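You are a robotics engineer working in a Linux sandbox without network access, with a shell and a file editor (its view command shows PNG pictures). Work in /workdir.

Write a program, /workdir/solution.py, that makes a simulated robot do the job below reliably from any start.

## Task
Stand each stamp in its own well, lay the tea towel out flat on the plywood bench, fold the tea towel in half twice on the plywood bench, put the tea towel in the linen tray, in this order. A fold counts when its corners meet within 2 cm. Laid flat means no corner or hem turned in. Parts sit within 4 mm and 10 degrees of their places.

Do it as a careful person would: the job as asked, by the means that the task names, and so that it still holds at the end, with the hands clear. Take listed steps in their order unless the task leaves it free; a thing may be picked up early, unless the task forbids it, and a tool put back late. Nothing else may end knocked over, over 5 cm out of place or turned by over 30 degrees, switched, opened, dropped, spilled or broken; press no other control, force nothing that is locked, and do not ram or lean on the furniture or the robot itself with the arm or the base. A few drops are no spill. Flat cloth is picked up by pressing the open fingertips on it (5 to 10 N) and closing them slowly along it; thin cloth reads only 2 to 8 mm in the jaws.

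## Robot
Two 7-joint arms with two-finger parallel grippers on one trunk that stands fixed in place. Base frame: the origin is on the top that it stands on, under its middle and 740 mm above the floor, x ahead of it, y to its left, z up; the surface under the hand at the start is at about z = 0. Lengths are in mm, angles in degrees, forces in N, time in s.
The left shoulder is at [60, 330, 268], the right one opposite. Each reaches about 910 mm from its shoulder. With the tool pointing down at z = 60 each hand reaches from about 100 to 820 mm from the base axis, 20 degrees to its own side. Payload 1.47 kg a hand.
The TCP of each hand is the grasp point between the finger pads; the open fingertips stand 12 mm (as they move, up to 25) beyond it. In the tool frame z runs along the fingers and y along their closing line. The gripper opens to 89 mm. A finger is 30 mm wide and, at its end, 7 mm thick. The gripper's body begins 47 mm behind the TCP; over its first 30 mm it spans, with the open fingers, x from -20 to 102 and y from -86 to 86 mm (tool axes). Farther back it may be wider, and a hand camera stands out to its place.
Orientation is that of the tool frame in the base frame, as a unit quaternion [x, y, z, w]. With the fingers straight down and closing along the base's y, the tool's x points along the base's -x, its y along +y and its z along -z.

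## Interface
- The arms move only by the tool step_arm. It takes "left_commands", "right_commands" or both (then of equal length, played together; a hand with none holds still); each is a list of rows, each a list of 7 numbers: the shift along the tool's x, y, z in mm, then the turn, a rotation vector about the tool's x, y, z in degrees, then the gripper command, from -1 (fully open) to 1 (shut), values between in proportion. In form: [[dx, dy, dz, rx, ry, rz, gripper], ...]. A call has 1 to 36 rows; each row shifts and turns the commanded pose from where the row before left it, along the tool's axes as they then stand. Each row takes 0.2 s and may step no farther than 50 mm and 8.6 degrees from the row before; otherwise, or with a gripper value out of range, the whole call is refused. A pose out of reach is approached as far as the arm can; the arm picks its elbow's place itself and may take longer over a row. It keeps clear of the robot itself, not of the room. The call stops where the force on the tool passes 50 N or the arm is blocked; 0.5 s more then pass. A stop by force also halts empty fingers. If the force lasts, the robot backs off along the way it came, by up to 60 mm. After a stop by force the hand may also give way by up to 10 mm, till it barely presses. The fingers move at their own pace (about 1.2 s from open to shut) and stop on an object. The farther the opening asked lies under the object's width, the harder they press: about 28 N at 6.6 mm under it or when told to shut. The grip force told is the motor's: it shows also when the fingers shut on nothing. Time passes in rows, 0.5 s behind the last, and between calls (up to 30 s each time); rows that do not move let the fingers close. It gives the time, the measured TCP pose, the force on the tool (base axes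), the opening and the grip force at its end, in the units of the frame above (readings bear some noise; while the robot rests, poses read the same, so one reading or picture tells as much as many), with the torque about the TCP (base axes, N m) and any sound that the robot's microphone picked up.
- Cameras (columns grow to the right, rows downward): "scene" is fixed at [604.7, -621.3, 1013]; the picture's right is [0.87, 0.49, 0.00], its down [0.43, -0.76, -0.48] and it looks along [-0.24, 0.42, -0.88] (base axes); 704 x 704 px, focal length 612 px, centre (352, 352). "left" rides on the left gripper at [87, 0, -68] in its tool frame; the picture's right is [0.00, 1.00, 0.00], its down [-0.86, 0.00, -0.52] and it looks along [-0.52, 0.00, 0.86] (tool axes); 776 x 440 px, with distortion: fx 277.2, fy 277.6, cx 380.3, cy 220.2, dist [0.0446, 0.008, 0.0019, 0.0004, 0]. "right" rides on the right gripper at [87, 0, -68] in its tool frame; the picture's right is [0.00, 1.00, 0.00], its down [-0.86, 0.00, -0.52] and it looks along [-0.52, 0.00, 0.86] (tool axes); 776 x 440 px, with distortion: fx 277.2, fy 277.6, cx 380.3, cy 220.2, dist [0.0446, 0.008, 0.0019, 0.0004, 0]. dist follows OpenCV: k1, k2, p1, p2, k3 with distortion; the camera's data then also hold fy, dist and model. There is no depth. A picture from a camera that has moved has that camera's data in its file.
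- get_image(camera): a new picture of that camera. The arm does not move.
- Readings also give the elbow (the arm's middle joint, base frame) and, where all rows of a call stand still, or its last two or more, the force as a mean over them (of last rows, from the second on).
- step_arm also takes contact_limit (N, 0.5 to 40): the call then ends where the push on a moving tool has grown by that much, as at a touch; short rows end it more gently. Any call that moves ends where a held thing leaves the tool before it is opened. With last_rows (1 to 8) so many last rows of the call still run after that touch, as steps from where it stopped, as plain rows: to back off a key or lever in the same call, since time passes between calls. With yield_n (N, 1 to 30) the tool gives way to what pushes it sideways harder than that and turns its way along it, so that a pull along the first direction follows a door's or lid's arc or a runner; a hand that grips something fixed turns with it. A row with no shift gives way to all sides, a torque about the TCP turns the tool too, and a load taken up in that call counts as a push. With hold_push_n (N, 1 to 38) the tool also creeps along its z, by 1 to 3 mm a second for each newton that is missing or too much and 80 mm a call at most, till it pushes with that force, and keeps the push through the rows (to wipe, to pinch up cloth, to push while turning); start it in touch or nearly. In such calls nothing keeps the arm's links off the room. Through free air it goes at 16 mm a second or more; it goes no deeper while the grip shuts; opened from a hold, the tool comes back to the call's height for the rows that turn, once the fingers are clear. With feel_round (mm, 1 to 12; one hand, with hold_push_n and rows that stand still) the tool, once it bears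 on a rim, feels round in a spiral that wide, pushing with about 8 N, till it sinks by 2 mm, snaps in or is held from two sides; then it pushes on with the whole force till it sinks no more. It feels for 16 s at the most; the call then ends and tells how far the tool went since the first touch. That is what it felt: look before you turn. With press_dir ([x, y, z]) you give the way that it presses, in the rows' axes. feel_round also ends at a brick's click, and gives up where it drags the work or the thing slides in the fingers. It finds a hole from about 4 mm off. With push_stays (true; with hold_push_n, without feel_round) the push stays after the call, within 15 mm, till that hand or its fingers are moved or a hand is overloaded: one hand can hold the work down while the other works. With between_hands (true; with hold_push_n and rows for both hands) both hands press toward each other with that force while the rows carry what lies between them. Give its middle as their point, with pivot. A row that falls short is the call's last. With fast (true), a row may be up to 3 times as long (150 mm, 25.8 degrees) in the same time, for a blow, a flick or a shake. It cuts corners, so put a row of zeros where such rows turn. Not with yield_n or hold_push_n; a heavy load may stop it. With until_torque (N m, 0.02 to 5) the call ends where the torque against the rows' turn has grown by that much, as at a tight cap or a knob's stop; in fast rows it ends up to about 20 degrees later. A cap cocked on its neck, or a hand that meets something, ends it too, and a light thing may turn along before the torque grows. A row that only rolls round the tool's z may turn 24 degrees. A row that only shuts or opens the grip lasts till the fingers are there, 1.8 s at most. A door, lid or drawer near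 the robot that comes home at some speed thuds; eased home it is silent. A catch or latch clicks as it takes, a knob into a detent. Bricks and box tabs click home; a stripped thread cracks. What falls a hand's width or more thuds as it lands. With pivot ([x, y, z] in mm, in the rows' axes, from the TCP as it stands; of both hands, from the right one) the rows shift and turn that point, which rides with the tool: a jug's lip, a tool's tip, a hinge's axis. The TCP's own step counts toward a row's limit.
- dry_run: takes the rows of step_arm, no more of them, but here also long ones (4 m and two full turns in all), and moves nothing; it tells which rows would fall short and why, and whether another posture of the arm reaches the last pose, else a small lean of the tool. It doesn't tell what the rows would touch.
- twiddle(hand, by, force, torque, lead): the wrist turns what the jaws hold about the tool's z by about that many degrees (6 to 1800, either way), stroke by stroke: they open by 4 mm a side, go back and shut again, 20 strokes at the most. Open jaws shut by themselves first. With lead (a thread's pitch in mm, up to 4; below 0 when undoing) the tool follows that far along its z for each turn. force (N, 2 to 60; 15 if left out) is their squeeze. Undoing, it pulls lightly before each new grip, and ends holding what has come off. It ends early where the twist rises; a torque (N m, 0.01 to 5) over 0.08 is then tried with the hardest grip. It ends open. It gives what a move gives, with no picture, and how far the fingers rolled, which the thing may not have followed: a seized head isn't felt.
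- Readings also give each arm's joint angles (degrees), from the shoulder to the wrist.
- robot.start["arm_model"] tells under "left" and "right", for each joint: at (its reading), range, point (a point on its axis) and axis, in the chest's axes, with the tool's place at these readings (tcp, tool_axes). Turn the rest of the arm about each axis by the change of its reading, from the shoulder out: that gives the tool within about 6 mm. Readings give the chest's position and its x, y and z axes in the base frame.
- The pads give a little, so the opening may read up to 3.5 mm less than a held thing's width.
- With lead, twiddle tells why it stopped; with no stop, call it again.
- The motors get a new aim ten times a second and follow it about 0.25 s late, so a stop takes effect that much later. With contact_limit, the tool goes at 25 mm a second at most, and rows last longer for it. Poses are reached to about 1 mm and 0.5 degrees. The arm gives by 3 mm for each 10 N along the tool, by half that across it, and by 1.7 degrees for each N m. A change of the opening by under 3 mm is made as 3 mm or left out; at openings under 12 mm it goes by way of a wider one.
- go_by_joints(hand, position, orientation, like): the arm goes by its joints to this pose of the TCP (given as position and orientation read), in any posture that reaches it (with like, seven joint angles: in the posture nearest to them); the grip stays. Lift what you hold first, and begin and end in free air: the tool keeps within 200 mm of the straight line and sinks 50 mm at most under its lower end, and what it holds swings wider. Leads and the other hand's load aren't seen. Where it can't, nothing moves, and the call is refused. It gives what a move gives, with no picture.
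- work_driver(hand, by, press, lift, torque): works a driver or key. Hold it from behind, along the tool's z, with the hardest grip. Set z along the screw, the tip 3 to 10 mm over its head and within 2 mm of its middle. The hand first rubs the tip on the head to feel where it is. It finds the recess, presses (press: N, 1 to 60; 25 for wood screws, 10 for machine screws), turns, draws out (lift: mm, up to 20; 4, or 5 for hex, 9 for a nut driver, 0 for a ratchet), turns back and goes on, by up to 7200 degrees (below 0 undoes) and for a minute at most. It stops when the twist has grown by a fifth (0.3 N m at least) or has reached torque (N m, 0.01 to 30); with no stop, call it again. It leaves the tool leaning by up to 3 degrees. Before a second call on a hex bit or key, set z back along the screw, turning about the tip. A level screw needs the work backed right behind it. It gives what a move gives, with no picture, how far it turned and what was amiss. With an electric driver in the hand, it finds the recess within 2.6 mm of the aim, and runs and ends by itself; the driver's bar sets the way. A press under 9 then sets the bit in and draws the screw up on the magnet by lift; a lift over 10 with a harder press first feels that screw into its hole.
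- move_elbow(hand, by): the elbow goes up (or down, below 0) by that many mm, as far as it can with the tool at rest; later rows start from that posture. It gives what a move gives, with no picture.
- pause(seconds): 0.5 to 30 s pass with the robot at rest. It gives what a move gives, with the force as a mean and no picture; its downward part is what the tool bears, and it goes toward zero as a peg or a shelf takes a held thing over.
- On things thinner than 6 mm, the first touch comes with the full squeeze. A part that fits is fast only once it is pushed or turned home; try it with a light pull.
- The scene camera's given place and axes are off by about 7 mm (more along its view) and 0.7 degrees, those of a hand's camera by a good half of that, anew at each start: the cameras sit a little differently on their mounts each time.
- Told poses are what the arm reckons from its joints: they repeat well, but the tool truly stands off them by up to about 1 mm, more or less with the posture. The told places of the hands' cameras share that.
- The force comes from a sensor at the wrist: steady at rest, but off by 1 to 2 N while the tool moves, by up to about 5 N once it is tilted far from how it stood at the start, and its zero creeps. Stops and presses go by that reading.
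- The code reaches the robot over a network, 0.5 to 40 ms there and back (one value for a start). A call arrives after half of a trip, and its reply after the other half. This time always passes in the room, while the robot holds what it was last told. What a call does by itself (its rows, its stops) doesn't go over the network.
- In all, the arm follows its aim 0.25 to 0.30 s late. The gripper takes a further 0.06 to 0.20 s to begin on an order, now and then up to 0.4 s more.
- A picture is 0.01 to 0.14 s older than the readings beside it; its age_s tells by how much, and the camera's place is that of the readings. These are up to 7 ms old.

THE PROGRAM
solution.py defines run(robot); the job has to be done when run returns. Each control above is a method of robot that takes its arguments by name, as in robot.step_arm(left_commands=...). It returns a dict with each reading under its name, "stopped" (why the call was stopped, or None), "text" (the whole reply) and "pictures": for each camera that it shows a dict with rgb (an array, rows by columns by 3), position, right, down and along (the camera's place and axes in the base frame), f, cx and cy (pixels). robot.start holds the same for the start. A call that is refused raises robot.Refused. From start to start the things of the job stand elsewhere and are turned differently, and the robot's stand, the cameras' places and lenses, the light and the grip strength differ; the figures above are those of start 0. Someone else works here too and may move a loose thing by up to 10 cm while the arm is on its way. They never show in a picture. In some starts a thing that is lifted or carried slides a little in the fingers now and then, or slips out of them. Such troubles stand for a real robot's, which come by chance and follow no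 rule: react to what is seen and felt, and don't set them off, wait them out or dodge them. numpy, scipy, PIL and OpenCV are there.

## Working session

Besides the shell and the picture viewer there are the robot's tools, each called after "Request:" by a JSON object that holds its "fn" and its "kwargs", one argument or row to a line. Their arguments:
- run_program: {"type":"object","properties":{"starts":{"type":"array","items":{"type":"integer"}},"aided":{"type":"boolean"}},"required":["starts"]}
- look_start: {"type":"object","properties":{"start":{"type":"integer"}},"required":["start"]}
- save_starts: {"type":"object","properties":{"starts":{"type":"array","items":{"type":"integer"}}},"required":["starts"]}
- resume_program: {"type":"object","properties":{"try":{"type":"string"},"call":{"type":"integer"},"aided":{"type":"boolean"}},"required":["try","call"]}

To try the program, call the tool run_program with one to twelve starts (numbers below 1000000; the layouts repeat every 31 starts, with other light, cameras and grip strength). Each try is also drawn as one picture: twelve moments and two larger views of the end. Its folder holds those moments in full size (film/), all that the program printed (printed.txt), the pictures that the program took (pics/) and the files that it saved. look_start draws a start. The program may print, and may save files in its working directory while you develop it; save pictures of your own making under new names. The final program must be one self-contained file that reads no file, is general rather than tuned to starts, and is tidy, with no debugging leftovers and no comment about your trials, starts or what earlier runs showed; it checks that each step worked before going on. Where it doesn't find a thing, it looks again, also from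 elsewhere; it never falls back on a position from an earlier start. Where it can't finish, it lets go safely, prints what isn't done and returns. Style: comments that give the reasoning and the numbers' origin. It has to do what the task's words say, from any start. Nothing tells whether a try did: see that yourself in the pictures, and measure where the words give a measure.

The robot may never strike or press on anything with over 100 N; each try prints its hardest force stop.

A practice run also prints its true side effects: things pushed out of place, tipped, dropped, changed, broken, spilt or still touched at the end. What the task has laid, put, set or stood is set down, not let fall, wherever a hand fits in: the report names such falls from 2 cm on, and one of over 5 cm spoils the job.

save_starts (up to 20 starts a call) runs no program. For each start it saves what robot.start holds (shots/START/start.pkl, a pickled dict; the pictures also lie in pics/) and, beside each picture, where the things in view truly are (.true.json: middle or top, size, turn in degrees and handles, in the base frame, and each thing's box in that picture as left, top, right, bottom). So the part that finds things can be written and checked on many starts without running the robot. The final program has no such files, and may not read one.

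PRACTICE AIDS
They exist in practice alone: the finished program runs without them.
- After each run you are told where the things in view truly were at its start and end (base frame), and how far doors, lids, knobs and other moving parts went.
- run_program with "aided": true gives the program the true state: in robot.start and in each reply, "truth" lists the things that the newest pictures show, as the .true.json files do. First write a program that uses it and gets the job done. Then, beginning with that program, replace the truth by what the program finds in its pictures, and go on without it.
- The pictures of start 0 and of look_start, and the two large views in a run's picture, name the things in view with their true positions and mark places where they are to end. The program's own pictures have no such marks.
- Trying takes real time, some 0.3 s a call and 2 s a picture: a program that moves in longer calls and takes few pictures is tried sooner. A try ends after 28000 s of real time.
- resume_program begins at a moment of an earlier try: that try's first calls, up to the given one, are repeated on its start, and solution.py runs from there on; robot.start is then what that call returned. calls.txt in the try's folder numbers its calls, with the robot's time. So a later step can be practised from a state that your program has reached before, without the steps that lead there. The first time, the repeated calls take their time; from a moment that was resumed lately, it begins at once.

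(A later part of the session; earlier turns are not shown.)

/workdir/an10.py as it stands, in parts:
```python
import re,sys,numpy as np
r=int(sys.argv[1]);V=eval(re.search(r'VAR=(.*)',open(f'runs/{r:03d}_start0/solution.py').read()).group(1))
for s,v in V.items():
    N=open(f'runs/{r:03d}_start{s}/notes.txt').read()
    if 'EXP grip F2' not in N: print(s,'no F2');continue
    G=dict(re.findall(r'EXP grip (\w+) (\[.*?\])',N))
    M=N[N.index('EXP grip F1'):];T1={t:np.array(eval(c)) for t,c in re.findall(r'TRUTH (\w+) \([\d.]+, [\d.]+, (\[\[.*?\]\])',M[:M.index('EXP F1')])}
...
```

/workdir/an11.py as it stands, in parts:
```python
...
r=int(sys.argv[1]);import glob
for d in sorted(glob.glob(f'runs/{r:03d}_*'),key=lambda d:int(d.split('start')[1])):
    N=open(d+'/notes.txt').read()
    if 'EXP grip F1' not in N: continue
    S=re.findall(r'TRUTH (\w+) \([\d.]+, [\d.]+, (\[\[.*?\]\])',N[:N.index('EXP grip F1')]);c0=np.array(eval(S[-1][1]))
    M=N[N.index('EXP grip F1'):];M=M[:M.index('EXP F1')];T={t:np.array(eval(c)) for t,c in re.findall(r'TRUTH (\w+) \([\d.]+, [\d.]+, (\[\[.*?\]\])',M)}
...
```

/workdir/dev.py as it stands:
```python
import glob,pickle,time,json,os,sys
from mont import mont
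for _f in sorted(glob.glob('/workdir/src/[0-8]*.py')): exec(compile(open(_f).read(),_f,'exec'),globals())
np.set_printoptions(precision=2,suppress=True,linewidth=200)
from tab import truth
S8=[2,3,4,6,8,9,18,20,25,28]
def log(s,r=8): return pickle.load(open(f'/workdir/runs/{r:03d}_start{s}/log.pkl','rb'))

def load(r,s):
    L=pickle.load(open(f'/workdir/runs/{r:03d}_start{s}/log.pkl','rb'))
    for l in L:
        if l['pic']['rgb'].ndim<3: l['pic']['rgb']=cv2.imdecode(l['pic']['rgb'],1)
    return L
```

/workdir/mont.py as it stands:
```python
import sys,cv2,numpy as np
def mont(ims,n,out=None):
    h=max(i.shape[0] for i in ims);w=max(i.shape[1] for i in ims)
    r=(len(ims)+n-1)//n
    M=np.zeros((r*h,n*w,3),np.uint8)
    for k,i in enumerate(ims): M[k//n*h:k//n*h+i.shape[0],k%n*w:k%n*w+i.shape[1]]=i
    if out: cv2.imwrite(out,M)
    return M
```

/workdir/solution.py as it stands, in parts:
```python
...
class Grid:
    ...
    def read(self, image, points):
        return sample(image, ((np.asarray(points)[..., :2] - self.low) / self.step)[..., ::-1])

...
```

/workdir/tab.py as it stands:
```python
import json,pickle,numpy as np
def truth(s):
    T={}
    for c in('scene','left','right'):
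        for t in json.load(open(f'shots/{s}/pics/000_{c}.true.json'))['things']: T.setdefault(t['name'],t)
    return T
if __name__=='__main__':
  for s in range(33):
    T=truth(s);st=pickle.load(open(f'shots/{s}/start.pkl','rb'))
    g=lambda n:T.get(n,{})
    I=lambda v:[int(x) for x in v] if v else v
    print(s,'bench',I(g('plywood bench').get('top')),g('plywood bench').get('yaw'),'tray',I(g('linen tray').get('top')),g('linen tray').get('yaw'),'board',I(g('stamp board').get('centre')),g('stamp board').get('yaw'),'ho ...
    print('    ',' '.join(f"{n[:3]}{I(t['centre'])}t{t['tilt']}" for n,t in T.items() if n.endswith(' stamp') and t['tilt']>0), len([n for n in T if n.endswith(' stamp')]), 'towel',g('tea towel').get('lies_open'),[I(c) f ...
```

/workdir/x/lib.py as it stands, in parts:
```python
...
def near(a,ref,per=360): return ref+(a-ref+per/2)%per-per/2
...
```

Request:
{"fn": "run_program", "kwargs": {
  "starts": [0,1,5,18,22,26,30,31,32,36,49,57],
  "aided": true
}}

```text
start 0: the program ran to its end; ended at 192 s after 79 calls; force stops 0; side effects: none; picture: runs/022_start0/film.png
truly, at the start (base frame, mm): round stamp middle [555.0, 492.0, 13.0], turned -3.0 degrees; square stamp middle [431.0, 268.0, 35.0], turned 16.0 degrees; triangle stamp middle [526.0, 335.0, 35.0], turned 90.0 degrees; hexagon stamp middle [458.0, 161.0, 26.0], turned 83.0 degrees; oblong stamp middle [484.0, 322.0, 35.0], turned 167.0 degrees; oval stamp middle [491.0, 250.0, 35.0], turned -142.0 degrees; diamond stamp middle [548.0, 260.0, 35.0], turned 2.0 degrees; pentagon stamp middle [474.0, 449.0, 26.0], turned -82.0 degrees; tea towel middle [419.0, -66.0, 10.0], its own corners [[573.0, -75.0, 1.0], [534.0, 15.0, 29.0], [273.0, -16.0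, 1.0], [298.0, -122.0, 1.0]], 41% lying open; plywood bench top [186.0, -40.0, 0.0], turned 90.0 degrees; linen tray top [386.0, -426.0, 4.0], turned 111.0 degrees; stamp board middle [406.0, 305.0, 5.0], turned 90.0 degrees; stamp holder middle [336.0, 305.0, 18.0], turned 90.0 degrees
truly, at the end (base frame, mm): round stamp middle [555.0, 492.0, 13.0], turned -3.0 degrees; square stamp middle [431.0, 268.0, 35.0], turned 16.0 degrees; triangle stamp middle [526.0, 335.0, 35.0], turned 90.0 degrees; hexagon stamp middle [458.0, 161.0, 26.0], turned 83.0 degrees; oblong stamp middle [484.0, 322.0, 35.0], turned 167.0 degrees; oval stamp middle [491.0, 250.0, 35.0], turned -142.0 degrees; diamond stamp middle [548.0, 260.0, 35.0], turned 2.0 degrees; pentagon stamp middle [474.0, 449.0, 26.0], turned -82.0 degrees; tea towel middle [344.0, -59.0, 3.0], its own corners [[531.0, -236.0, 2.0], [139.0, -199.0, 16.0], [170.0, 109.0, 17.0], [560.0, 70.0, 12.0]], 91% lying open; plywood bench top [186.0, -40.0, 0.0], turned 90.0 degrees; linen tray top [386.0, -426.0, 4.0], turned 111.0 degrees; linen tray middle [386.0, -426.0, 13.0], turned 111.0 degrees; stamp holder middle [336.0, 305.0, 18.0], turned 90.0 degrees; stamp board middle [406.0, 305.0, 5.0], turned 90.0 degrees
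EXP flat [428, 419, 305, 307, 535, 509] [ 1 15 17 12]
EXP squared [405, 413, 305, 303, 505, 515]
EXP trouble no hold

start 1: the program ran to its end; ended at 278 s after 114 calls; force stops 0; side effects: none; picture: runs/022_start1/film.png
truly, at the start (base frame, mm): round stamp middle [518.0, 496.0, 26.0], turned 115.0 degrees; square stamp middle [490.0, 279.0, 35.0], turned 107.0 degrees; triangle stamp middle [576.0, 385.0, 35.0], turned 90.0 degrees; hexagon stamp middle [581.0, 265.0, 35.0], turned 90.0 degrees; oblong stamp middle [505.0, 363.0, 35.0], turned 14.0 degrees; oval stamp middle [557.0, 205.0, 26.0], turned -67.0 degrees; diamond stamp middle [581.0, 325.0, 35.0], turned 90.0 degrees; pentagon stamp middle [483.0, 435.0, 35.0], turned -127.0 degrees; tea towel middle [384.0, 16.0, 12.0], its own corners [[527.0, 66.0, 1.0], [458.0, 139.0, 35.0], [224.0, 19.0, 1.0], [292.0, -79.0, 1.0]], 40% lying open; plywood bench top [236.0, 10.0, 0.0], turned 90.0 degrees; linen tray top [459.0, -359.0, 4.0], turned 115.0 degrees; stamp holder middle [386.0, 355.0, 18.0], turned 90.0 degrees; stamp board middle [456.0, 355.0, 5.0], turned 90.0 degrees
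truly, at the end (base frame, mm): round stamp middle [518.0, 496.0, 26.0], turned 115.0 degrees; square stamp middle [490.0, 279.0, 35.0], turned 107.0 degrees; triangle stamp middle [576.0, 385.0, 35.0], turned 90.0 degrees; hexagon stamp middle [581.0, 265.0, 35.0], turned 90.0 degrees; oblong stamp middle [505.0, 363.0, 35.0], turned 14.0 degrees; oval stamp middle [557.0, 205.0, 26.0], turned -67.0 degrees; diamond stamp middle [581.0, 325.0, 35.0], turned 90.0 degrees; pentagon stamp middle [483.0, 435.0, 35.0], turned -127.0 degrees; tea towel middle [547.0, -19.0, 4.0], its own corners [[612.0, 97.0, 1.0], [619.0, 82.0, 4.0], [626.0, 81.0, 6.0], [614.0, 82.0, 8.0]], 27% lying open; plywood bench top [236.0, 10.0, 0.0], turned 90.0 degrees; linen tray top [459.0, -359.0, 4.0], turned 115.0 degrees; linen tray middle [459.0, -359.0, 13.0], turned 115.0 degrees; stamp board middle [456.0, 355.0, 5.0], turned 90.0 degrees
EXP flat [423, 426, 306, 304, 540, 505] [ 2 16  3  1]
EXP squared [402, 428, 304, 305, 510, 520]
EXP F1 [223 322] [8, 5]
EXP F2 [166 230] [16, 12, 16, 7, 21, 6]

start 5: the program ran to its end; ended at 350 s after 157 calls; force stops 0; side effects: none; picture: runs/022_start5/film.png
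truly, at the start (base frame, mm): round stamp middle [561.0, 356.0, 35.0], turned 11.0 degrees; square stamp middle [461.0, 275.0, 35.0], turned 90.0 degrees; triangle stamp middle [439.0, 337.0, 35.0], turned -145.0 degrees; hexagon stamp middle [531.0, 215.0, 35.0], turned 90.0 degrees; oblong stamp middle [443.0, 382.0, 35.0], turned -92.0 degrees; oval stamp middle [483.0, 209.0, 35.0], turned -147.0 degrees; diamond stamp middle [531.0, 275.0, 35.0], turned 90.0 degrees; pentagon stamp middle [413.0, 486.0, 11.0], turned 14.0 degrees; tea towel middle [413.0, -81.0, 12.0], its own corners [[562.0, -60.0, 1.0], [517.0, 16.0, 30.0], [260.0, -38.0, 1.0], [300.0, -143.0, 1.0]], 42% lying open; linen tray top [386.0, -414.0, 4.0], turned 78.0 degrees; stamp board middle [406.0, 305.0, 5.0], turned 90.0 degrees; stamp holder middle [336.0, 305.0, 18.0], turned 90.0 degrees; linen tray middle [386.0, -414.0, 13.0], turned 78.0 degrees
truly, at the end (base frame, mm): round stamp middle [561.0, 356.0, 35.0], turned 11.0 degrees; square stamp middle [461.0, 275.0, 35.0], turned 90.0 degrees; triangle stamp middle [439.0, 337.0, 35.0], turned -145.0 degrees; hexagon stamp middle [531.0, 215.0, 35.0], turned 90.0 degrees; oblong stamp middle [443.0, 382.0, 35.0], turned -92.0 degrees; oval stamp middle [483.0, 209.0, 35.0], turned -147.0 degrees; diamond stamp middle [531.0, 275.0, 35.0], turned 90.0 degrees; pentagon stamp middle [413.0, 486.0, 11.0], turned 14.0 degrees; tea towel middle [489.0, -25.0, 4.0], its own corners [[581.0, 72.0, 1.0], [532.0, 98.0, 12.0], [575.0, 68.0, 15.0], [582.0, 43.0, 2.0]], 29% lying open; plywood bench top [186.0, -40.0, 0.0], turned 90.0 degrees; linen tray top [386.0, -414.0, 4.0], turned 78.0 degrees; linen tray middle [386.0, -414.0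, 13.0], turned 78.0 degrees; stamp board middle [406.0, 305.0, 5.0], turned 90.0 degrees; stamp holder middle [336.0, 305.0, 18.0], turned 90.0 degrees
EXP flat [433, 416, 309, 301, 539, 507] [ 1  1 18 15]
EXP squared [428, 408, 306, 301, 517, 516]
EXP F1 [231 342] [44, 30]
EXP F2 [173 255] [56, 29, 29, 52, 15, 75]

start 18: the program ran to its end; ended at 255 s after 108 calls; force stops 0; side effects: none; picture: runs/022_start18/film.png
truly, at the start (base frame, mm): round stamp middle [497.0, 478.0, 35.0], turned -24.0 degrees; square stamp middle [417.0, 257.0, 35.0], turned -81.0 degrees; triangle stamp middle [476.0, 385.0, 35.0], turned 90.0 degrees; hexagon stamp middle [497.0, 199.0, 26.0], turned 132.0 degrees; oblong stamp middle [406.0, 374.0, 35.0], turned 170.0 degrees; oval stamp middle [397.0, 210.0, 26.0], turned 91.0 degrees; diamond stamp middle [476.0, 287.0, 35.0], turned -119.0 degrees; pentagon stamp middle [409.0, 447.0, 35.0], turned 90.0 degrees; tea towel middle [305.0, -7.0, 13.0], its own corners [[455.0, -4.0, 1.0], [418.0, 79.0, 29.0], [155.0, 42.0, 1.0], [188.0, -67.0, 1.0]], 40% lying open; plywood bench top [136.0, 10.0, 0.0], turned 90.0 degrees; linen tray top [315.0, -377.0, 4.0], turned 101.0 degrees; stamp holder middle [286.0, 355.0, 18.0], turned 90.0 degrees; stamp board middle [356.0, 355.0, 5.0], turned 90.0 degrees
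truly, at the end (base frame, mm): round stamp middle [497.0, 478.0, 35.0], turned -24.0 degrees; square stamp middle [417.0, 257.0, 35.0], turned -81.0 degrees; triangle stamp middle [476.0, 385.0, 35.0], turned 90.0 degrees; hexagon stamp middle [497.0, 199.0, 26.0], turned 132.0 degrees; oblong stamp middle [406.0, 374.0, 35.0], turned 170.0 degrees; oval stamp middle [397.0, 210.0, 26.0], turned 91.0 degrees; diamond stamp middle [476.0, 287.0, 35.0], turned -119.0 degrees; pentagon stamp middle [409.0, 447.0, 35.0], turned 90.0 degrees; tea towel middle [475.0, -82.0, 4.0], its own corners [[513.0, 99.0, 1.0], [601.0, -156.0, -40.0], [580.0, -170.0, -63.0], [516.0, 63.0, 1.0]], 37% lying open; plywood bench top [136.0, 10.0, 0.0], turned 90.0 degrees; linen tray top [315.0, -377.0, 4.0], turned 101.0 degrees; linen tray middle [315.0, -377.0, 13.0], turned 101.0 degrees
EXP flat [421, 421, 306, 305, 536, 503] [ 1 20 18 10]
EXP F1 [222 336] [18, 25]
EXP F2 [187 312] [272, 249, 36, 34, 284, 238]

start 22: the program ran to its end; ended at 275 s after 118 calls; force stops 0; side effects: none; picture: runs/022_start22/film.png
truly, at the start (base frame, mm): round stamp middle [581.0, 445.0, 35.0], turned 90.0 degrees; square stamp middle [516.0, 307.0, 35.0], turned -120.0 degrees; triangle stamp middle [576.0, 385.0, 35.0], turned 90.0 degrees; hexagon stamp middle [581.0, 265.0, 35.0], turned 90.0 degrees; oblong stamp middle [484.0, 420.0, 35.0], turned 46.0 degrees; oval stamp middle [545.0, 204.0, 11.0], turned -47.0 degrees; diamond stamp middle [589.0, 200.0, 26.0], turned -133.0 degrees; pentagon stamp middle [508.0, 543.0, 11.0], turned 2.0 degrees; tea towel middle [377.0, -24.0, 10.0], its own corners [[529.0, -21.0, 1.0], [486.0, 59.0, 30.0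], [228.0, 20.0, 1.0], [261.0, -89.0, 1.0]], 42% lying open; linen tray top [410.0, -373.0, 4.0], turned 80.0 degrees; stamp holder middle [386.0, 355.0, 18.0], turned 90.0 degrees; stamp board middle [456.0, 355.0, 5.0], turned 90.0 degrees
truly, at the end (base frame, mm): round stamp middle [581.0, 445.0, 35.0], turned 90.0 degrees; square stamp middle [516.0, 307.0, 35.0], turned -120.0 degrees; triangle stamp middle [576.0, 385.0, 35.0], turned 90.0 degrees; hexagon stamp middle [581.0, 265.0, 35.0], turned 90.0 degrees; oblong stamp middle [484.0, 420.0, 35.0], turned 46.0 degrees; oval stamp middle [545.0, 204.0, 11.0], turned -47.0 degrees; diamond stamp middle [589.0, 200.0, 26.0], turned -133.0 degrees; pentagon stamp middle [508.0, 543.0, 11.0], turned 2.0 degrees; tea towel middle [560.0, -35.0, 11.0], its own corners [[620.0, 102.0, 1.0], [594.0, -18.0, 1.0], [683.0, -76.0, -6.0], [601.0, 101.0, 9.0]], 30% lying open; plywood bench top [236.0, 10.0, 0.0], turned 90.0 degrees; linen tray top [410.0, -373.0, 4.0], turned 80.0 degrees; linen tray middle [410.0, -373.0, 13.0], turned 80.0 degrees
EXP flat [424, 432, 307, 308, 546, 508] [ 7 17 10  1]
EXP squared [417, 420, 304, 307, 516, 521]
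EXP F1 [229 339] [28, 42]
EXP F2 [187 247] [122, 195, 20, 106, 188, 119]

start 26: the program ran to its end; ended at 272 s after 116 calls; force stops 0; side effects: none; picture: runs/022_start26/film.png
truly, at the start (base frame, mm): round stamp middle [558.0, 509.0, 13.0], turned 35.0 degrees; square stamp middle [424.0, 255.0, 35.0], turned -14.0 degrees; triangle stamp middle [552.0, 355.0, 35.0], turned 91.0 degrees; hexagon stamp middle [531.0, 215.0, 35.0], turned 90.0 degrees; oblong stamp middle [431.0, 322.0, 35.0], turned 4.0 degrees; oval stamp middle [451.0, 208.0, 35.0], turned 92.0 degrees; diamond stamp middle [544.0, 151.0, 26.0], turned -143.0 degrees; pentagon stamp middle [452.0, 379.0, 35.0], turned -146.0 degrees; tea towel middle [377.0, -91.0, 10.0], its own corners [[528.0, -85.0, 1.0], [484.0, -12.0, 29.0], [226.0, -45.0, 1.0], [260.0, -155.0, 1.0]], 42% lying open; plywood bench top [186.0, -40.0, 0.0], turned 90.0 degrees; linen tray top [357.0, -434.0, 4.0], turned 97.0 degrees; stamp board middle [406.0, 305.0, 5.0], turned 90.0 degrees; stamp holder middle [336.0, 305.0, 18.0], turned 90.0 degrees
truly, at the end (base frame, mm): round stamp middle [558.0, 509.0, 13.0], turned 35.0 degrees; square stamp middle [424.0, 255.0, 35.0], turned -14.0 degrees; triangle stamp middle [552.0, 355.0, 35.0], turned 91.0 degrees; hexagon stamp middle [531.0, 215.0, 35.0], turned 90.0 degrees; oblong stamp middle [431.0, 322.0, 35.0], turned 4.0 degrees; oval stamp middle [451.0, 208.0, 35.0], turned 92.0 degrees; diamond stamp middle [544.0, 151.0, 26.0], turned -143.0 degrees; pentagon stamp middle [452.0, 379.0, 35.0], turned -146.0 degrees; tea towel middle [494.0, -21.0, 4.0], its own corners [[561.0, 99.0, 1.0], [550.0, 90.0, 9.0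], [586.0, 62.0, 1.0], [551.0, 88.0, 10.0]], 28% lying open; plywood bench top [186.0, -40.0, 0.0], turned 90.0 degrees; linen tray top [357.0, -434.0, 4.0], turned 97.0 degrees; linen tray middle [357.0, -434.0, 13.0], turned 97.0 degrees; stamp board middle [406.0, 305.0, 5.0], turned 90.0 degrees; stamp holder middle [336.0, 305.0, 18.0], turned 90.0 degrees
EXP flat [420, 427, 309, 305, 539, 507] [ 4 16 16  1]
EXP squared [402, 421, 309, 303, 504, 521]
EXP F1 [220 330] [22, 29]
EXP F2 [173 234] [16, 44, 17, 46, 44, 2]

start 30: the program ran to its end; ended at 273 s after 115 calls; force stops 0; side effects: none; picture: runs/022_start30/film.png
truly, at the start (base frame, mm): round stamp middle [549.0, 384.0, 35.0], turned 105.0 degrees; square stamp middle [478.0, 261.0, 35.0], turned -155.0 degrees; triangle stamp middle [576.0, 335.0, 35.0], turned 90.0 degrees; hexagon stamp middle [546.0, 115.0, 13.0], turned -14.0 degrees; oblong stamp middle [513.0, 323.0, 35.0], turned -170.0 degrees; oval stamp middle [471.0, 164.0, 26.0], turned 77.0 degrees; diamond stamp middle [579.0, 251.0, 35.0], turned 57.0 degrees; pentagon stamp middle [491.0, 381.0, 35.0], turned 63.0 degrees; tea towel middle [392.0, -80.0, 11.0], its own corners [[541.0, -60.0, 1.0], [494.0, 16.0, 29.0], [239.0, -47.0, 1.0], [283.0, -151.0, 1.0]], 42% lying open; plywood bench top [236.0, -40.0, 0.0], turned 90.0 degrees; linen tray top [447.0, -416.0, 4.0], turned 101.0 degrees; stamp holder middle [386.0, 305.0, 18.0], turned 90.0 degrees; stamp board middle [456.0, 305.0, 5.0], turned 90.0 degrees
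truly, at the end (base frame, mm): round stamp middle [549.0, 384.0, 35.0], turned 105.0 degrees; square stamp middle [478.0, 261.0, 35.0], turned -155.0 degrees; triangle stamp middle [576.0, 335.0, 35.0], turned 90.0 degrees; hexagon stamp middle [546.0, 115.0, 13.0], turned -14.0 degrees; oblong stamp middle [513.0, 323.0, 35.0], turned -170.0 degrees; oval stamp middle [471.0, 164.0, 26.0], turned 77.0 degrees; diamond stamp middle [579.0, 251.0, 35.0], turned 57.0 degrees; pentagon stamp middle [491.0, 381.0, 35.0], turned 63.0 degrees; tea towel middle [557.0, -84.0, 11.0], its own corners [[620.0, 55.0, 2.0], [640.0, -67.0, 15.0], [690.0, -111.0, -9.0], [610.0, 38.0, 4.0]], 31% lying open; plywood bench top [236.0, -40.0, 0.0], turned 90.0 degrees; linen tray top [447.0, -416.0, 4.0], turned 101.0 degrees; linen tray middle [447.0, -416.0, 13.0], turned 101.0 degrees; stamp board middle [456.0, 305.0, 5.0], turned 90.0 degrees; stamp holder middle [386.0, 305.0, 18.0], turned 90.0 degrees
EXP flat [423, 427, 307, 311, 542, 508] [ 2 16 16  1]
EXP squared [422, 423, 311, 309, 527, 521]
EXP F1 [226 325] [11, 13]
EXP F2 [189 244] [124, 169, 19, 70, 180, 109]

start 31: the program ran to its end; ended at 251 s after 105 calls; force stops 0; side effects: none; picture: runs/022_start31/film.png
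truly, at the start (base frame, mm): round stamp middle [555.0, 492.0, 13.0], turned -3.0 degrees; square stamp middle [431.0, 268.0, 35.0], turned 16.0 degrees; triangle stamp middle [526.0, 335.0, 35.0], turned 90.0 degrees; hexagon stamp middle [458.0, 161.0, 26.0], turned 83.0 degrees; oblong stamp middle [484.0, 322.0, 35.0], turned 167.0 degrees; oval stamp middle [491.0, 250.0, 35.0], turned -142.0 degrees; diamond stamp middle [548.0, 260.0, 35.0], turned 2.0 degrees; pentagon stamp middle [474.0, 450.0, 26.0], turned -82.0 degrees; tea towel middle [419.0, -66.0, 10.0], its own corners [[573.0, -75.0, 1.0], [534.0, 15.0, 29.0], [273.0, -15.0, 1.0], [298.0, -122.0, 1.0]], 41% lying open; plywood bench top [186.0, -40.0, 0.0], turned 90.0 degrees; linen tray top [386.0, -426.0, 4.0], turned 111.0 degrees; stamp board middle [406.0, 305.0, 5.0], turned 90.0 degrees; stamp holder middle [336.0, 305.0, 18.0], turned 90.0 degrees
truly, at the end (base frame, mm): round stamp middle [555.0, 492.0, 13.0], turned -3.0 degrees; square stamp middle [431.0, 268.0, 35.0], turned 16.0 degrees; triangle stamp middle [526.0, 335.0, 35.0], turned 90.0 degrees; hexagon stamp middle [458.0, 161.0, 26.0], turned 83.0 degrees; oblong stamp middle [484.0, 322.0, 35.0], turned 167.0 degrees; oval stamp middle [491.0, 250.0, 35.0], turned -142.0 degrees; diamond stamp middle [548.0, 260.0, 35.0], turned 2.0 degrees; pentagon stamp middle [474.0, 450.0, 26.0], turned -82.0 degrees; tea towel middle [492.0, -24.0, 4.0], its own corners [[581.0, 82.0, 1.0], [567.0, 75.0, 2.0], [567.0, 83.0, 1.0], [541.0, 81.0, 1.0]], 27% lying open; plywood bench top [186.0, -40.0, 0.0], turned 90.0 degrees; linen tray top [386.0, -426.0, 4.0], turned 111.0 degrees; linen tray middle [386.0, -426.0, 13.0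], turned 111.0 degrees; stamp board middle [406.0, 305.0, 5.0], turned 90.0 degrees; stamp holder middle [336.0, 305.0, 18.0], turned 90.0 degrees
EXP flat [429, 421, 310, 310, 539, 513] [ 1 15 16 11]
EXP F1 [223 334] [17, 23]
EXP F2 [172 220] [15, 26, 40, 8, 14, 26]

start 32: the program ran to its end; ended at 276 s after 121 calls; force stops 0; side effects: none; picture: runs/022_start32/film.png
truly, at the start (base frame, mm): round stamp middle [518.0, 496.0, 26.0], turned 115.0 degrees; square stamp middle [490.0, 279.0, 35.0], turned 107.0 degrees; triangle stamp middle [576.0, 385.0, 35.0], turned 90.0 degrees; hexagon stamp middle [581.0, 265.0, 35.0], turned 90.0 degrees; oblong stamp middle [505.0, 363.0, 35.0], turned 14.0 degrees; oval stamp middle [557.0, 205.0, 26.0], turned -67.0 degrees; diamond stamp middle [581.0, 325.0, 35.0], turned 90.0 degrees; pentagon stamp middle [483.0, 435.0, 35.0], turned -127.0 degrees; tea towel middle [384.0, 16.0, 12.0], its own corners [[527.0, 66.0, 1.0], [458.0, 139.0, 35.0], [224.0, 19.0, 1.0], [292.0, -79.0, 1.0]], 40% lying open; plywood bench top [236.0, 10.0, 0.0], turned 90.0 degrees; linen tray top [459.0, -359.0, 4.0], turned 115.0 degrees; stamp holder middle [386.0, 355.0, 18.0], turned 90.0 degrees; stamp board middle [456.0, 355.0, 5.0], turned 90.0 degrees; linen tray middle [459.0, -359.0, 13.0], turned 115.0 degrees
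truly, at the end (base frame, mm): round stamp middle [518.0, 496.0, 26.0], turned 115.0 degrees; square stamp middle [490.0, 279.0, 35.0], turned 107.0 degrees; triangle stamp middle [576.0, 385.0, 35.0], turned 90.0 degrees; hexagon stamp middle [581.0, 265.0, 35.0], turned 90.0 degrees; oblong stamp middle [505.0, 363.0, 35.0], turned 14.0 degrees; oval stamp middle [557.0, 205.0, 26.0], turned -67.0 degrees; diamond stamp middle [581.0, 325.0, 35.0], turned 90.0 degrees; pentagon stamp middle [483.0, 435.0, 35.0], turned -127.0 degrees; tea towel middle [554.0, -48.0, 10.0], its own corners [[621.0, 90.0, 1.0], [662.0, -23.0, 12.0], [691.0, -89.0, -20.0], [607.0, 76.0, 5.0]], 34% lying open; plywood bench top [236.0, 10.0, 0.0], turned 90.0 degrees; linen tray top [459.0, -359.0, 4.0], turned 115.0 degrees; linen tray middle [459.0, -359.0, 13.0], turned 115.0 degrees
EXP flat [423, 433, 306, 306, 543, 509] [ 4 16  9  1]
EXP squared [419, 418, 304, 307, 515, 521]
EXP F1 [222 332] [22, 33]
EXP F2 [203 251] [120, 186, 20, 78, 193, 113]

start 36: the program ran to its end; ended at 305 s after 132 calls; force stops 0; side effects: none; picture: runs/022_start36/film.png
truly, at the start (base frame, mm): round stamp middle [561.0, 356.0, 35.0], turned 11.0 degrees; square stamp middle [461.0, 275.0, 35.0], turned 90.0 degrees; triangle stamp middle [439.0, 337.0, 35.0], turned -145.0 degrees; hexagon stamp middle [531.0, 215.0, 35.0], turned 90.0 degrees; oblong stamp middle [443.0, 382.0, 35.0], turned -92.0 degrees; oval stamp middle [483.0, 209.0, 35.0], turned -147.0 degrees; diamond stamp middle [531.0, 275.0, 35.0], turned 90.0 degrees; pentagon stamp middle [413.0, 486.0, 11.0], turned 14.0 degrees; tea towel middle [413.0, -81.0, 12.0], its own corners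 [[562.0, -60.0, 1.0], [517.0, 16.0, 30.0], [260.0, -38.0, 1.0], [300.0, -143.0, 1.0]], 42% lying open; plywood bench top [186.0, -40.0, 0.0], turned 90.0 degrees; linen tray top [386.0, -414.0, 4.0], turned 78.0 degrees; stamp holder middle [336.0, 305.0, 18.0], turned 90.0 degrees; stamp board middle [406.0, 305.0, 5.0], turned 90.0 degrees
truly, at the end (base frame, mm): round stamp middle [561.0, 356.0, 35.0], turned 11.0 degrees; square stamp middle [461.0, 275.0, 35.0], turned 90.0 degrees; triangle stamp middle [439.0, 337.0, 35.0], turned -145.0 degrees; hexagon stamp middle [531.0, 215.0, 35.0], turned 90.0 degrees; oblong stamp middle [443.0, 382.0, 35.0], turned -92.0 degrees; oval stamp middle [483.0, 209.0, 35.0], turned -147.0 degrees; diamond stamp middle [531.0, 275.0, 35.0], turned 90.0 degrees; pentagon stamp middle [413.0, 486.0, 11.0], turned 14.0 degrees; tea towel middle [519.0, -78.0, 11.0], its own corners [[588.0, 81.0, 1.0], [494.0, -100.0, 1.0], [553.0, -174.0, 1.0], [549.0, 84.0, 1.0]], 35% lying open; plywood bench top [186.0, -40.0, 0.0], turned 90.0 degrees; linen tray top [386.0, -414.0, 4.0], turned 78.0 degrees; linen tray middle [386.0, -414.0, 13.0], turned 78.0 degrees; stamp board middle [406.0, 305.0, 5.0], turned 90.0 degrees; stamp holder middle [336.0, 305.0, 18.0], turned 90.0 degrees
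EXP flat [422, 432, 306, 304, 542, 507] [ 9 15 15  1]
EXP squared [417, 412, 303, 304, 506, 521]
EXP F1 [229 349] [41, 50]
EXP F2 [180 292] [203, 258, 39, 94, 257, 192]

start 49: the program ran to its end; ended at 244 s after 103 calls; force stops 0; side effects: none; picture: runs/022_start49/film.png
truly, at the start (base frame, mm): round stamp middle [497.0, 478.0, 35.0], turned -24.0 degrees; square stamp middle [417.0, 257.0, 35.0], turned -81.0 degrees; triangle stamp middle [476.0, 385.0, 35.0], turned 90.0 degrees; hexagon stamp middle [497.0, 199.0, 26.0], turned 132.0 degrees; oblong stamp middle [406.0, 374.0, 35.0], turned 170.0 degrees; oval stamp middle [397.0, 210.0, 26.0], turned 91.0 degrees; diamond stamp middle [476.0, 287.0, 35.0], turned -119.0 degrees; pentagon stamp middle [409.0, 447.0, 35.0], turned 90.0 degrees; tea towel middle [305.0, -7.0, 13.0], its own corners [[455.0, -4.0, 1.0], [418.0, 79.0, 29.0], [155.0, 42.0, 1.0], [188.0, -67.0, 1.0]], 40% lying open; linen tray top [315.0, -377.0, 4.0], turned 101.0 degrees; stamp board middle [356.0, 355.0, 5.0], turned 90.0 degrees; stamp holder middle [286.0, 355.0, 18.0], turned 90.0 degrees
truly, at the end (base frame, mm): round stamp middle [497.0, 478.0, 35.0], turned -24.0 degrees; square stamp middle [417.0, 257.0, 35.0], turned -81.0 degrees; triangle stamp middle [476.0, 385.0, 35.0], turned 90.0 degrees; hexagon stamp middle [497.0, 199.0, 26.0], turned 132.0 degrees; oblong stamp middle [406.0, 374.0, 35.0], turned 170.0 degrees; oval stamp middle [397.0, 210.0, 26.0], turned 91.0 degrees; diamond stamp middle [476.0, 287.0, 35.0], turned -119.0 degrees; pentagon stamp middle [409.0, 447.0, 35.0], turned 90.0 degrees; tea towel middle [428.0, -19.0, 3.0], its own corners [[548.0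, -163.0, 1.0], [528.0, -172.0, 1.0], [527.0, 138.0, 1.0], [525.0, 112.0, 12.0]], 51% lying open; plywood bench top [136.0, 10.0, 0.0], turned 90.0 degrees; linen tray top [315.0, -377.0, 4.0], turned 101.0 degrees; linen tray middle [315.0, -377.0, 13.0], turned 101.0 degrees; stamp holder middle [286.0, 355.0, 18.0], turned 90.0 degrees; stamp board middle [356.0, 355.0, 5.0], turned 90.0 degrees
EXP flat [427, 422, 302, 308, 538, 507] [ 3 16 16  8]
EXP squared [414, 417, 304, 306, 517, 513]
EXP F1 [225 325] [12, 21]
EXP trouble no hold

start 57: the program ran to its end; ended at 250 s after 105 calls; force stops 0; side effects: none; picture: runs/022_start57/film.png
truly, at the start (base frame, mm): round stamp middle [558.0, 509.0, 13.0], turned 35.0 degrees; square stamp middle [424.0, 255.0, 35.0], turned -14.0 degrees; triangle stamp middle [552.0, 355.0, 35.0], turned 91.0 degrees; hexagon stamp middle [531.0, 215.0, 35.0], turned 90.0 degrees; oblong stamp middle [431.0, 322.0, 35.0], turned 4.0 degrees; oval stamp middle [451.0, 208.0, 35.0], turned 92.0 degrees; diamond stamp middle [544.0, 151.0, 26.0], turned -143.0 degrees; pentagon stamp middle [452.0, 379.0, 35.0], turned -146.0 degrees; tea towel middle [377.0, -91.0, 10.0], its own corners [[528.0, -85.0, 1.0], [484.0, -12.0, 29.0], [226.0, -45.0, 1.0], [260.0, -155.0, 1.0]], 42% lying open; plywood bench top [186.0, -40.0, 0.0], turned 90.0 degrees; linen tray top [357.0, -434.0, 4.0], turned 97.0 degrees; stamp holder middle [336.0, 305.0, 18.0], turned 90.0 degrees; stamp board middle [406.0, 305.0, 5.0], turned 90.0 degrees
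truly, at the end (base frame, mm): round stamp middle [558.0, 509.0, 13.0], turned 35.0 degrees; square stamp middle [424.0, 255.0, 35.0], turned -14.0 degrees; triangle stamp middle [552.0, 355.0, 35.0], turned 91.0 degrees; hexagon stamp middle [531.0, 215.0, 35.0], turned 90.0 degrees; oblong stamp middle [431.0, 322.0, 35.0], turned 4.0 degrees; oval stamp middle [451.0, 208.0, 35.0], turned 92.0 degrees; diamond stamp middle [544.0, 151.0, 26.0], turned -143.0 degrees; pentagon stamp middle [452.0, 379.0, 35.0], turned -146.0 degrees; tea towel middle [508.0, -77.0, 12.0], its own corners [[582.0, 77.0, 1.0], [468.0, -83.0, 1.0], [546.0, -205.0, 1.0], [547.0, 79.0, 1.0]], 30% lying open; plywood bench top [186.0, -40.0, 0.0], turned 90.0 degrees; linen tray top [357.0, -434.0, 4.0], turned 97.0 degrees; linen tray middle [357.0, -434.0, 13.0], turned 97.0 degrees; stamp board middle [406.0, 305.0, 5.0], turned 90.0 degrees; stamp holder middle [336.0, 305.0, 18.0], turned 90.0 degrees
EXP flat [421, 434, 309, 300, 544, 504] [ 9 16  8  1]
EXP F1 [218 348] [43, 42]
EXP F2 [169 289] [196, 284, 35, 144, 284, 180]
```

```bash
cd /workdir && cat > an12.py <<'E'
import re,sys,numpy as np,glob
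r=int(sys.argv[1]);V=eval(re.search(r'VAR=(.*)',open(glob.glob(f'runs/{r:03d}_*')[0]+'/solution.py').read()).group(1))
f=lambda a,n=27:str(np.int32(a).tolist()).replace(' ','').ljust(n)
for s,v in V.items():
    N=open(f'runs/{r:03d}_start{s}/notes.txt').read()
    if 'EXP F1' not in N: continue
    G=dict(re.findall(r'EXP grip (\w+) (\[.*?\])',N))
    M=N[N.index('EXP grip F1'):];T={t:np.array(eval(c)) for t,c in re.findall(r'TRUTH (\w+) \([\d.]+, [\d.]+, (\[\[.*?\]\])',M[:M.index('EXP F1')])}
    c=T['pinched'];far=np.argsort(c[:,0])[2:];near=np.argsort(c[:,0])[:2];far=far[np.argsort(-c[far,1])];near=near[np.argsort(-c[near,1])]
    o=[far[0],near[0],near[1],far[1]]
    M=N[N.index('EXP F1'):];U={t:np.array(eval(c)) for t,c in re.findall(r'TRUTH (\w+) \([\d.]+, [\d.]+, (\[\[.*?\]\])',M)}
    print(s,v['sq'],v['f1'][0],G['F1'],'raised',f(T['raised'][far]-T['raised'][near]),'end',f(T['F1'][far]-T['F1'][near]),'|',v['f2'],G.get('F2'),*[f((U[t]-T['F1'])[o,1],18) for t in('pinched','lifted') if t in U],'raised' in U and f(U['raised'][o,2]))
E
python an12.py 22; cat > vz.py <<'E'
# vz.py run starts ncols tags : zoom on the fingertips
from dev import *
r=int(sys.argv[1]);n=int(sys.argv[3]);tags=sys.argv[4:];ims=[]
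for s in sys.argv[2].split(','):
    L=load(r,int(s));i=[k for k,l in enumerate(L) if l.get('tag')==tags[0]][-1]
    for l in L[i:]:
        if l.get('tag') and l['tag']+l['cam'][0] in tags[1:]:
            im=np.ascontiguousarray(l['pic']['rgb'][...,::-1][150:420,230:530]);im=cv2.resize(im,(1600//n,1440//n),interpolation=cv2.INTER_AREA)
            cv2.putText(im,s+' '+l['tag'],(3,14),0,.5,(255,0,0));ims.append(im)
mont(ims,n,'v/a.jpg')
E
python vz.py 22 1,5,18,22,26,30,31,32,36,57 6 F1 halfl pinchedl liftedl
```

```text
1 (45, 10) 48 [5.6, 2.6] raised [[22,5,-18],[10,5,0]]       end [[8,2,3],[-1,5,2]]          | (50, 0, 7, 24) [6.9, 5.0] [-22,-19,19,20]    [-26,-22,33,38]    [35,27,24,38]              
5 (25, 10) 64 [3.1, 2.9] raised [[-1,-38,-21],[33,-25,-5]]  end [[28,-35,0],[-8,-25,16]]    | (64, 3, 7, 24) [7.9, 3.6] [-33,-31,10,26]    [-41,-36,11,30]    [54,17,17,25]              
18 None 34 [2.3, 2.3] raised [[34,-18,-4],[26,-22,-14]]  end [[-4,-22,13],[2,-18,0]]     | (34, 3, 7, 24) [2.3, 2.1] [-14,-6,2,25]      [-12,-6,12,30]     [45,1,1,46]                
22 (35, 10) 48 [3.6, 2.8] raised [[28,27,-11],[11,27,-33]]   end [[2,28,5],[32,28,-4]]       | (50, 3, 7, 40) [11.2, 3.6] [-27,-24,18,19]    [-29,-27,21,28]    [27,1,4,49]                
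26 (45, 10) 64 [2.8, 11.3] raised [[18,10,0],[17,21,-27]]     end [[-8,21,3],[21,21,0]]       | (80, 3, 7, 24) [7.1, 3.9] [-42,-44,26,35]    [-48,-50,29,39]    [37,48,16,51]              
30 (25, 10) 34 [3.3, 2.6] raised [[13,12,-16],[14,11,-6]]    end [[6,9,4],[-1,13,2]]         | (64, 3, 4, 24) [11.9, 4.0] [-26,-23,21,24]    [-25,-22,24,28]    [26,1,1,43]                
31 None 48 [2.7, 2.3] raised [[30,-19,2],[21,-20,-14]]   end [[-5,-18,14],[7,-16,0]]     | (42, 3, 10, 24) [6.3, 2.1] [-24,-24,7,7]      [-30,-32,14,15]    [60,36,36,24]              
32 (35, 10) 64 [2.8, 2.8] raised [[10,24,-4],[20,19,-24]]    end [[-6,21,4],[25,23,0]]       | (64, 0, 7, 45) [10.8, 9.9] [-25,-24,19,26]    [-28,-25,20,25]    [22,1,1,44]                
36 (45, 10) 34 [1.6, 4.4] raised [[38,45,-7],[4,46,-27]]     end [[-1,41,8],[30,41,0]]       | (50, 3, 4, 18) [2.3, 2.3] [-20,-9,14,16]     [-23,-7,17,21]     [15,1,1,56]                
49 (25, 10) 48 [2.8, 2.8] raised [[42,-17,-3],[24,-12,-17]]  end [[-4,-19,10],[7,-10,3]]     | (26, 3, 7, 24) [8.0, 0.0] [-11,-9,2,18]      False
57 None 64 [12.1, 11.2] raised [[15,42,-5],[10,34,-9]]     end [[-11,41,8],[16,39,-3]]     | (42, 3, 7, 24) [3.2, 4.4] [-20,-20,10,15]    [-24,-25,10,15]    [19,1,5,55]                
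```

View /workdir/v/a.jpg

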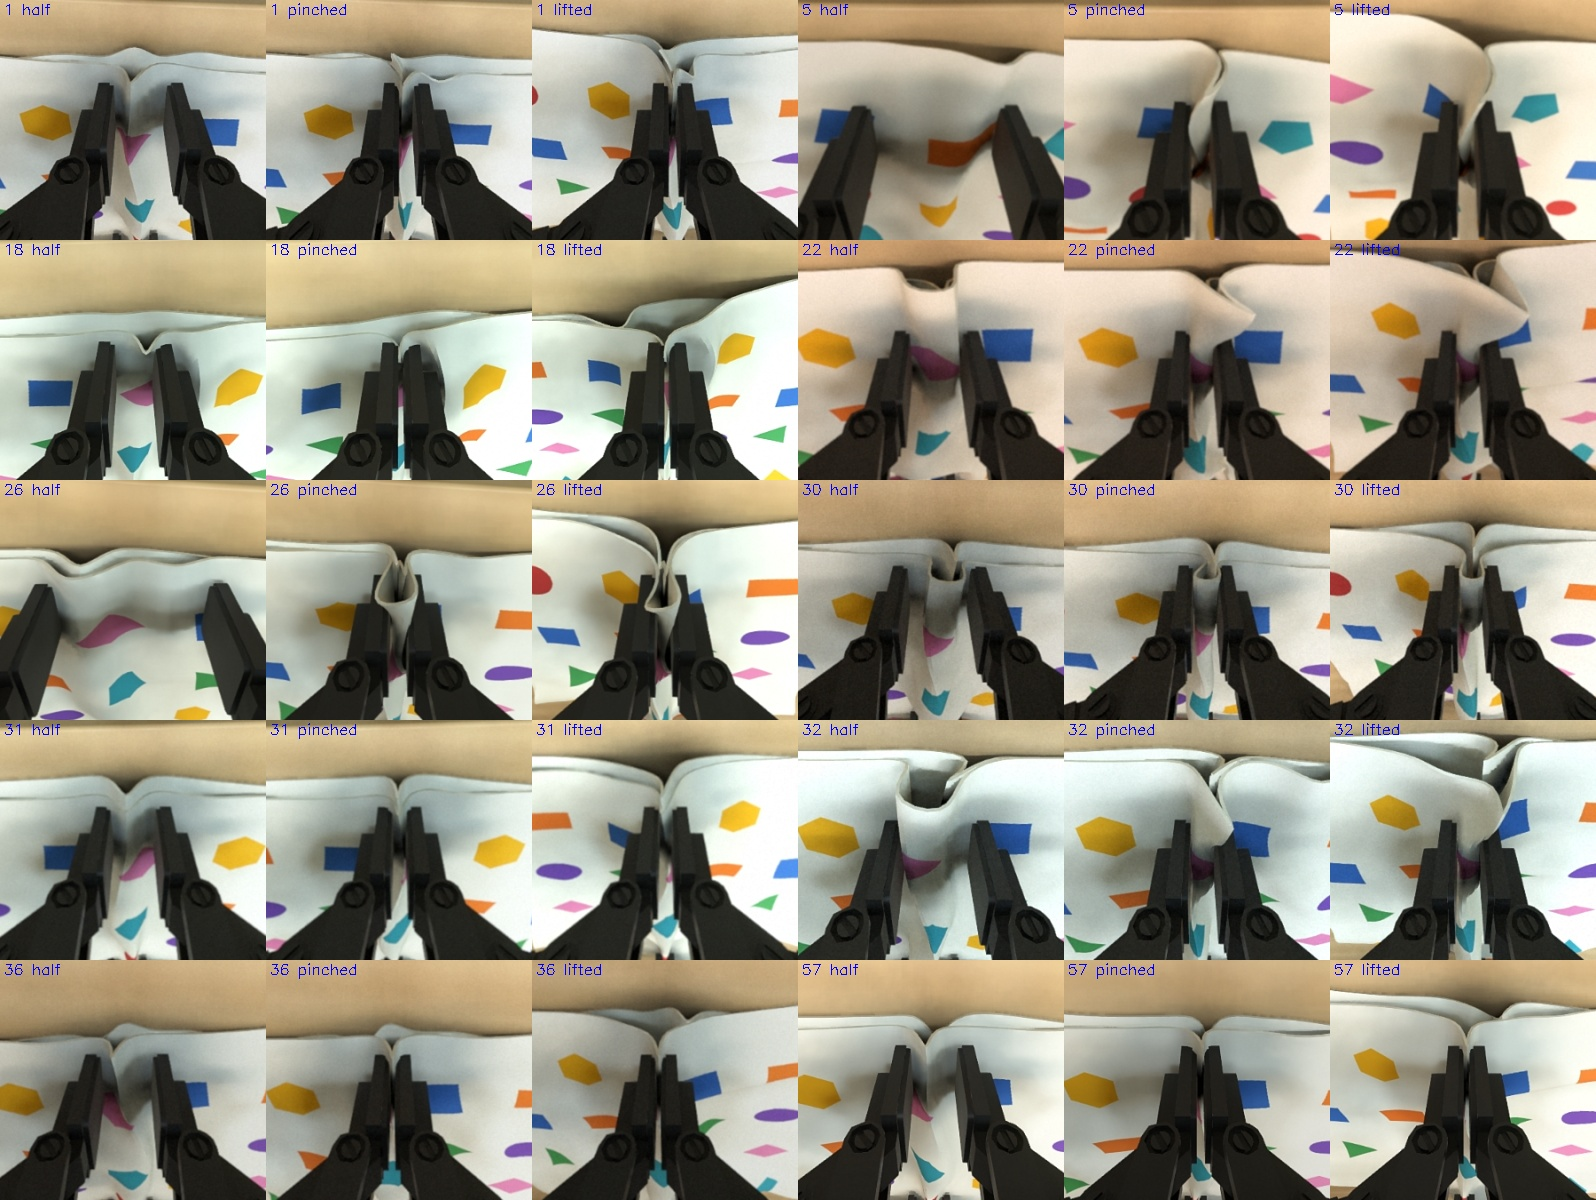

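```bash
cd /workdir && python - <<'E'
import re,glob,numpy as np
f=lambda a,n=27:str(np.int32(a).tolist()).replace(' ','').ljust(n)
for r in (14,15,16):
  for d in sorted(glob.glob(f'runs/{r:03d}_*')):
    try:N=open(d+'/notes.txt').read()
    except: continue
    m=re.search(r'EXP grip (F2\S*) (\[.*?\])',N)
    if not m: continue
    print(d[5:],m.group(1),m.group(2))
    for t,c in re.findall(r'TRUTH (\w+) \([\d.]+, [\d.]+, (\[\[.*?\]\])',N[m.start():])[:5]:
        if t in('apex','laid','F2'): print('     ',t.ljust(6),f(eval(c)))
E
sed -n '/def fold_again/,/^def drag\|^def e_run/p' x2/e4.py | head -30
```

```text
016_start0 F2_17 [5.6, 2.9]
      laid   [[254,75,9],[406,-55,29],[277,92,1],[284,86,3]]
      F2     [[250,116,11],[412,-34,26],[276,106,3],[281,100,4]]
016_start1 F2_45 [6.3, 5.6]
      laid   [[608,159,1],[596,158,3],[585,130,26],[582,141,5]]
016_start15 F2_32 [2.0, 3.6]
      laid   [[392,-164,7],[275,12,25],[255,29,4],[263,35,1]]
      F2     [[391,-135,1],[303,94,5],[256,51,5],[264,57,2]]
      F2     [[391,-135,1],[303,94,5],[256,51,5],[264,57,2]]
016_start16 F2_45 [2.7, 4.8]
      laid   [[607,70,1],[606,66,3],[612,27,10],[436,-51,14]]
      F2     [[609,91,2],[608,88,4],[611,49,18],[433,-23,14]]
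016_start18 F2_17 [4.4, 4.8]
      laid   [[547,54,9],[538,55,13],[554,62,1],[544,60,0]]
      F2     [[541,116,11],[532,126,14],[549,81,1],[539,79,1]]
016_start22 F2_45 [4.1, 2.4]
      laid   [[262,90,1],[273,81,13],[282,55,24],[394,-99,9]]
      F2     [[261,110,1],[271,102,12],[285,119,13],[392,-81,7]]
016_start30 F2_17 [2.0, 2.6]
      laid   [[268,52,6],[289,54,5],[287,28,19],[319,23,28]]
      F2     [[272,76,4],[294,77,3],[284,73,9],[325,83,10]]
016_start5 F2_32 [5.3, 1.9]
      laid   [[251,102,1],[308,88,4],[262,89,5],[394,-103,7]]
      F2     [[257,129,1],[313,108,10],[273,119,10],[388,-90,7]]
```

```bash
cd /workdir && for s in 1 5 18 22 26 30 31 32 36 57; do echo "== $s"; awk '/EXP mid /{f=1} f&&/ t /{n++; a[n]=$0} /EXP grip F2/{for(i=n-3;i<=n;i++){split(a[i],p," r\\["); printf "%s | ", p[1]}; print ""; exit}' runs/022_start$s/notes.txt | python -c "
import re,sys
s=sys.stdin.read()
for m in re.finditer(r't ([\d.]+) #\d+ l\[([^\]]*)\] w([\d.]+) F\[([^\]]*)\]',s):
    p=eval(m.group(2));print('  t',m.group(1),'z',p[2],'roll',p[5],'w',m.group(3),'F',m.group(4),end=';')
print()"; done
```

```text
== 1
  t 231.8 z 28.1 roll -0.0 w 50.5 F -0.3, 0.2, 1.9;  t 232.9 z 28.0 roll 0.1 w 50.8 F -0.9, 0.6, 5.6;  t 234.8 z 30.8 roll 0.4 w 24.8 F 0.1, -1.6, 7.2;  t 240.5 z 31.6 roll 0.5 w 6.9 F 1.1, -1.3, 6.8;
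== 5
  t 309.9 z 24.3 roll 0.2 w 64.3 F -1.5, 1.5, 7.6;  t 311.6 z 27.4 roll 0.3 w 52.1 F 0.3, -0.1, 1.3;  t 315.4 z 29.8 roll 0.8 w 12.0 F 0.4, 0.2, 6.5;  t 316.9 z 30.0 roll 0.4 w 7.9 F -1.1, 2.1, 7.5;
== 18
  t 205.4 z 28.0 roll -0.0 w 34.5 F -0.3, 1.5, 7.9;  t 208.5 z 28.6 roll 0.0 w 17.9 F -0.5, 1.2, 7.2;  t 209.5 z 28.7 roll -0.1 w 11.5 F -0.6, 0.9, 7.3;  t 215.1 z 28.2 roll 0.5 w 2.3 F -1.2, -0.1, 7.2;
== 22
  t 233.7 z 25.9 roll -0.0 w 50.8 F -1.3, 1.4, 7.6;  t 237.7 z 28.5 roll 0.3 w 24.4 F 1.2, -0.4, 5.6;  t 239.9 z 28.3 roll 0.5 w 13.2 F 0.8, -1.3, 6.9;  t 241.4 z 28.3 roll 0.1 w 11.2 F -0.1, -1.0, 6.4;
== 26
  t 225.6 z 19.8 roll 0.0 w 80.5 F 0.0, 1.1, 2.8;  t 227.6 z 23.9 roll 0.0 w 67.6 F 0.4, 0.8, 0.2;  t 235.8 z 28.7 roll 0.0 w 11.5 F 0.7, 1.5, 6.7;  t 237.6 z 28.6 roll 0.0 w 7.1 F -1.1, 2.7, 7.8;
== 30
  t 233.7 z 23.4 roll 0.0 w 64.4 F -0.2, 0.4, 4.1;  t 236.6 z 28.1 roll 0.0 w 31.4 F -1.0, 0.4, 4.7;  t 238.9 z 28.6 roll 0.0 w 13.5 F 0.6, -0.9, 3.4;  t 240.8 z 28.7 roll 0.2 w 11.9 F -0.7, -0.3, 4.2;
== 31
  t 201.4 z 25.8 roll -0.0 w 42.4 F -2.1, 2.1, 9.8;  t 204.2 z 27.3 roll -0.1 w 21.2 F -0.9, 0.6, 10.3;  t 206.8 z 27.3 roll 0.3 w 12.0 F -2.1, 0.9, 10.8;  t 212.3 z 27.2 roll 0.4 w 6.3 F -2.2, 1.2, 10.9;
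== 32
  t 234.5 z 27.9 roll -0.0 w 63.7 F 0.0, -0.1, -0.1;  t 235.6 z 23.9 roll 0.0 w 64.4 F -1.5, 1.3, 7.1;  t 237.5 z 28.6 roll 0.3 w 31.5 F 0.3, 0.3, 7.6;  t 239.5 z 29.2 roll 0.4 w 10.8 F -0.5, -0.9, 7.6;
== 36
  t 257.5 z 26.7 roll 0.2 w 49.9 F 0.4, 0.6, 3.3;  t 260.1 z 28.9 roll 0.1 w 24.8 F 0.4, -0.6, 3.6;  t 262.6 z 28.9 roll 0.1 w 11.5 F 0.1, -0.2, 5.7;  t 268.1 z 28.5 roll 0.1 w 2.3 F -0.2, -0.6, 3.3;
== 57
  t 200.5 z 27.0 roll 0.1 w 42.0 F -1.3, 1.7, 7.7;  t 202.9 z 28.5 roll 0.2 w 21.2 F -1.2, 1.2, 7.6;  t 205.2 z 28.5 roll 0.2 w 12.1 F -0.8, 1.3, 7.7;  t 210.7 z 28.1 roll 0.4 w 3.2 F -0.4, 1.1, 6.5;
```

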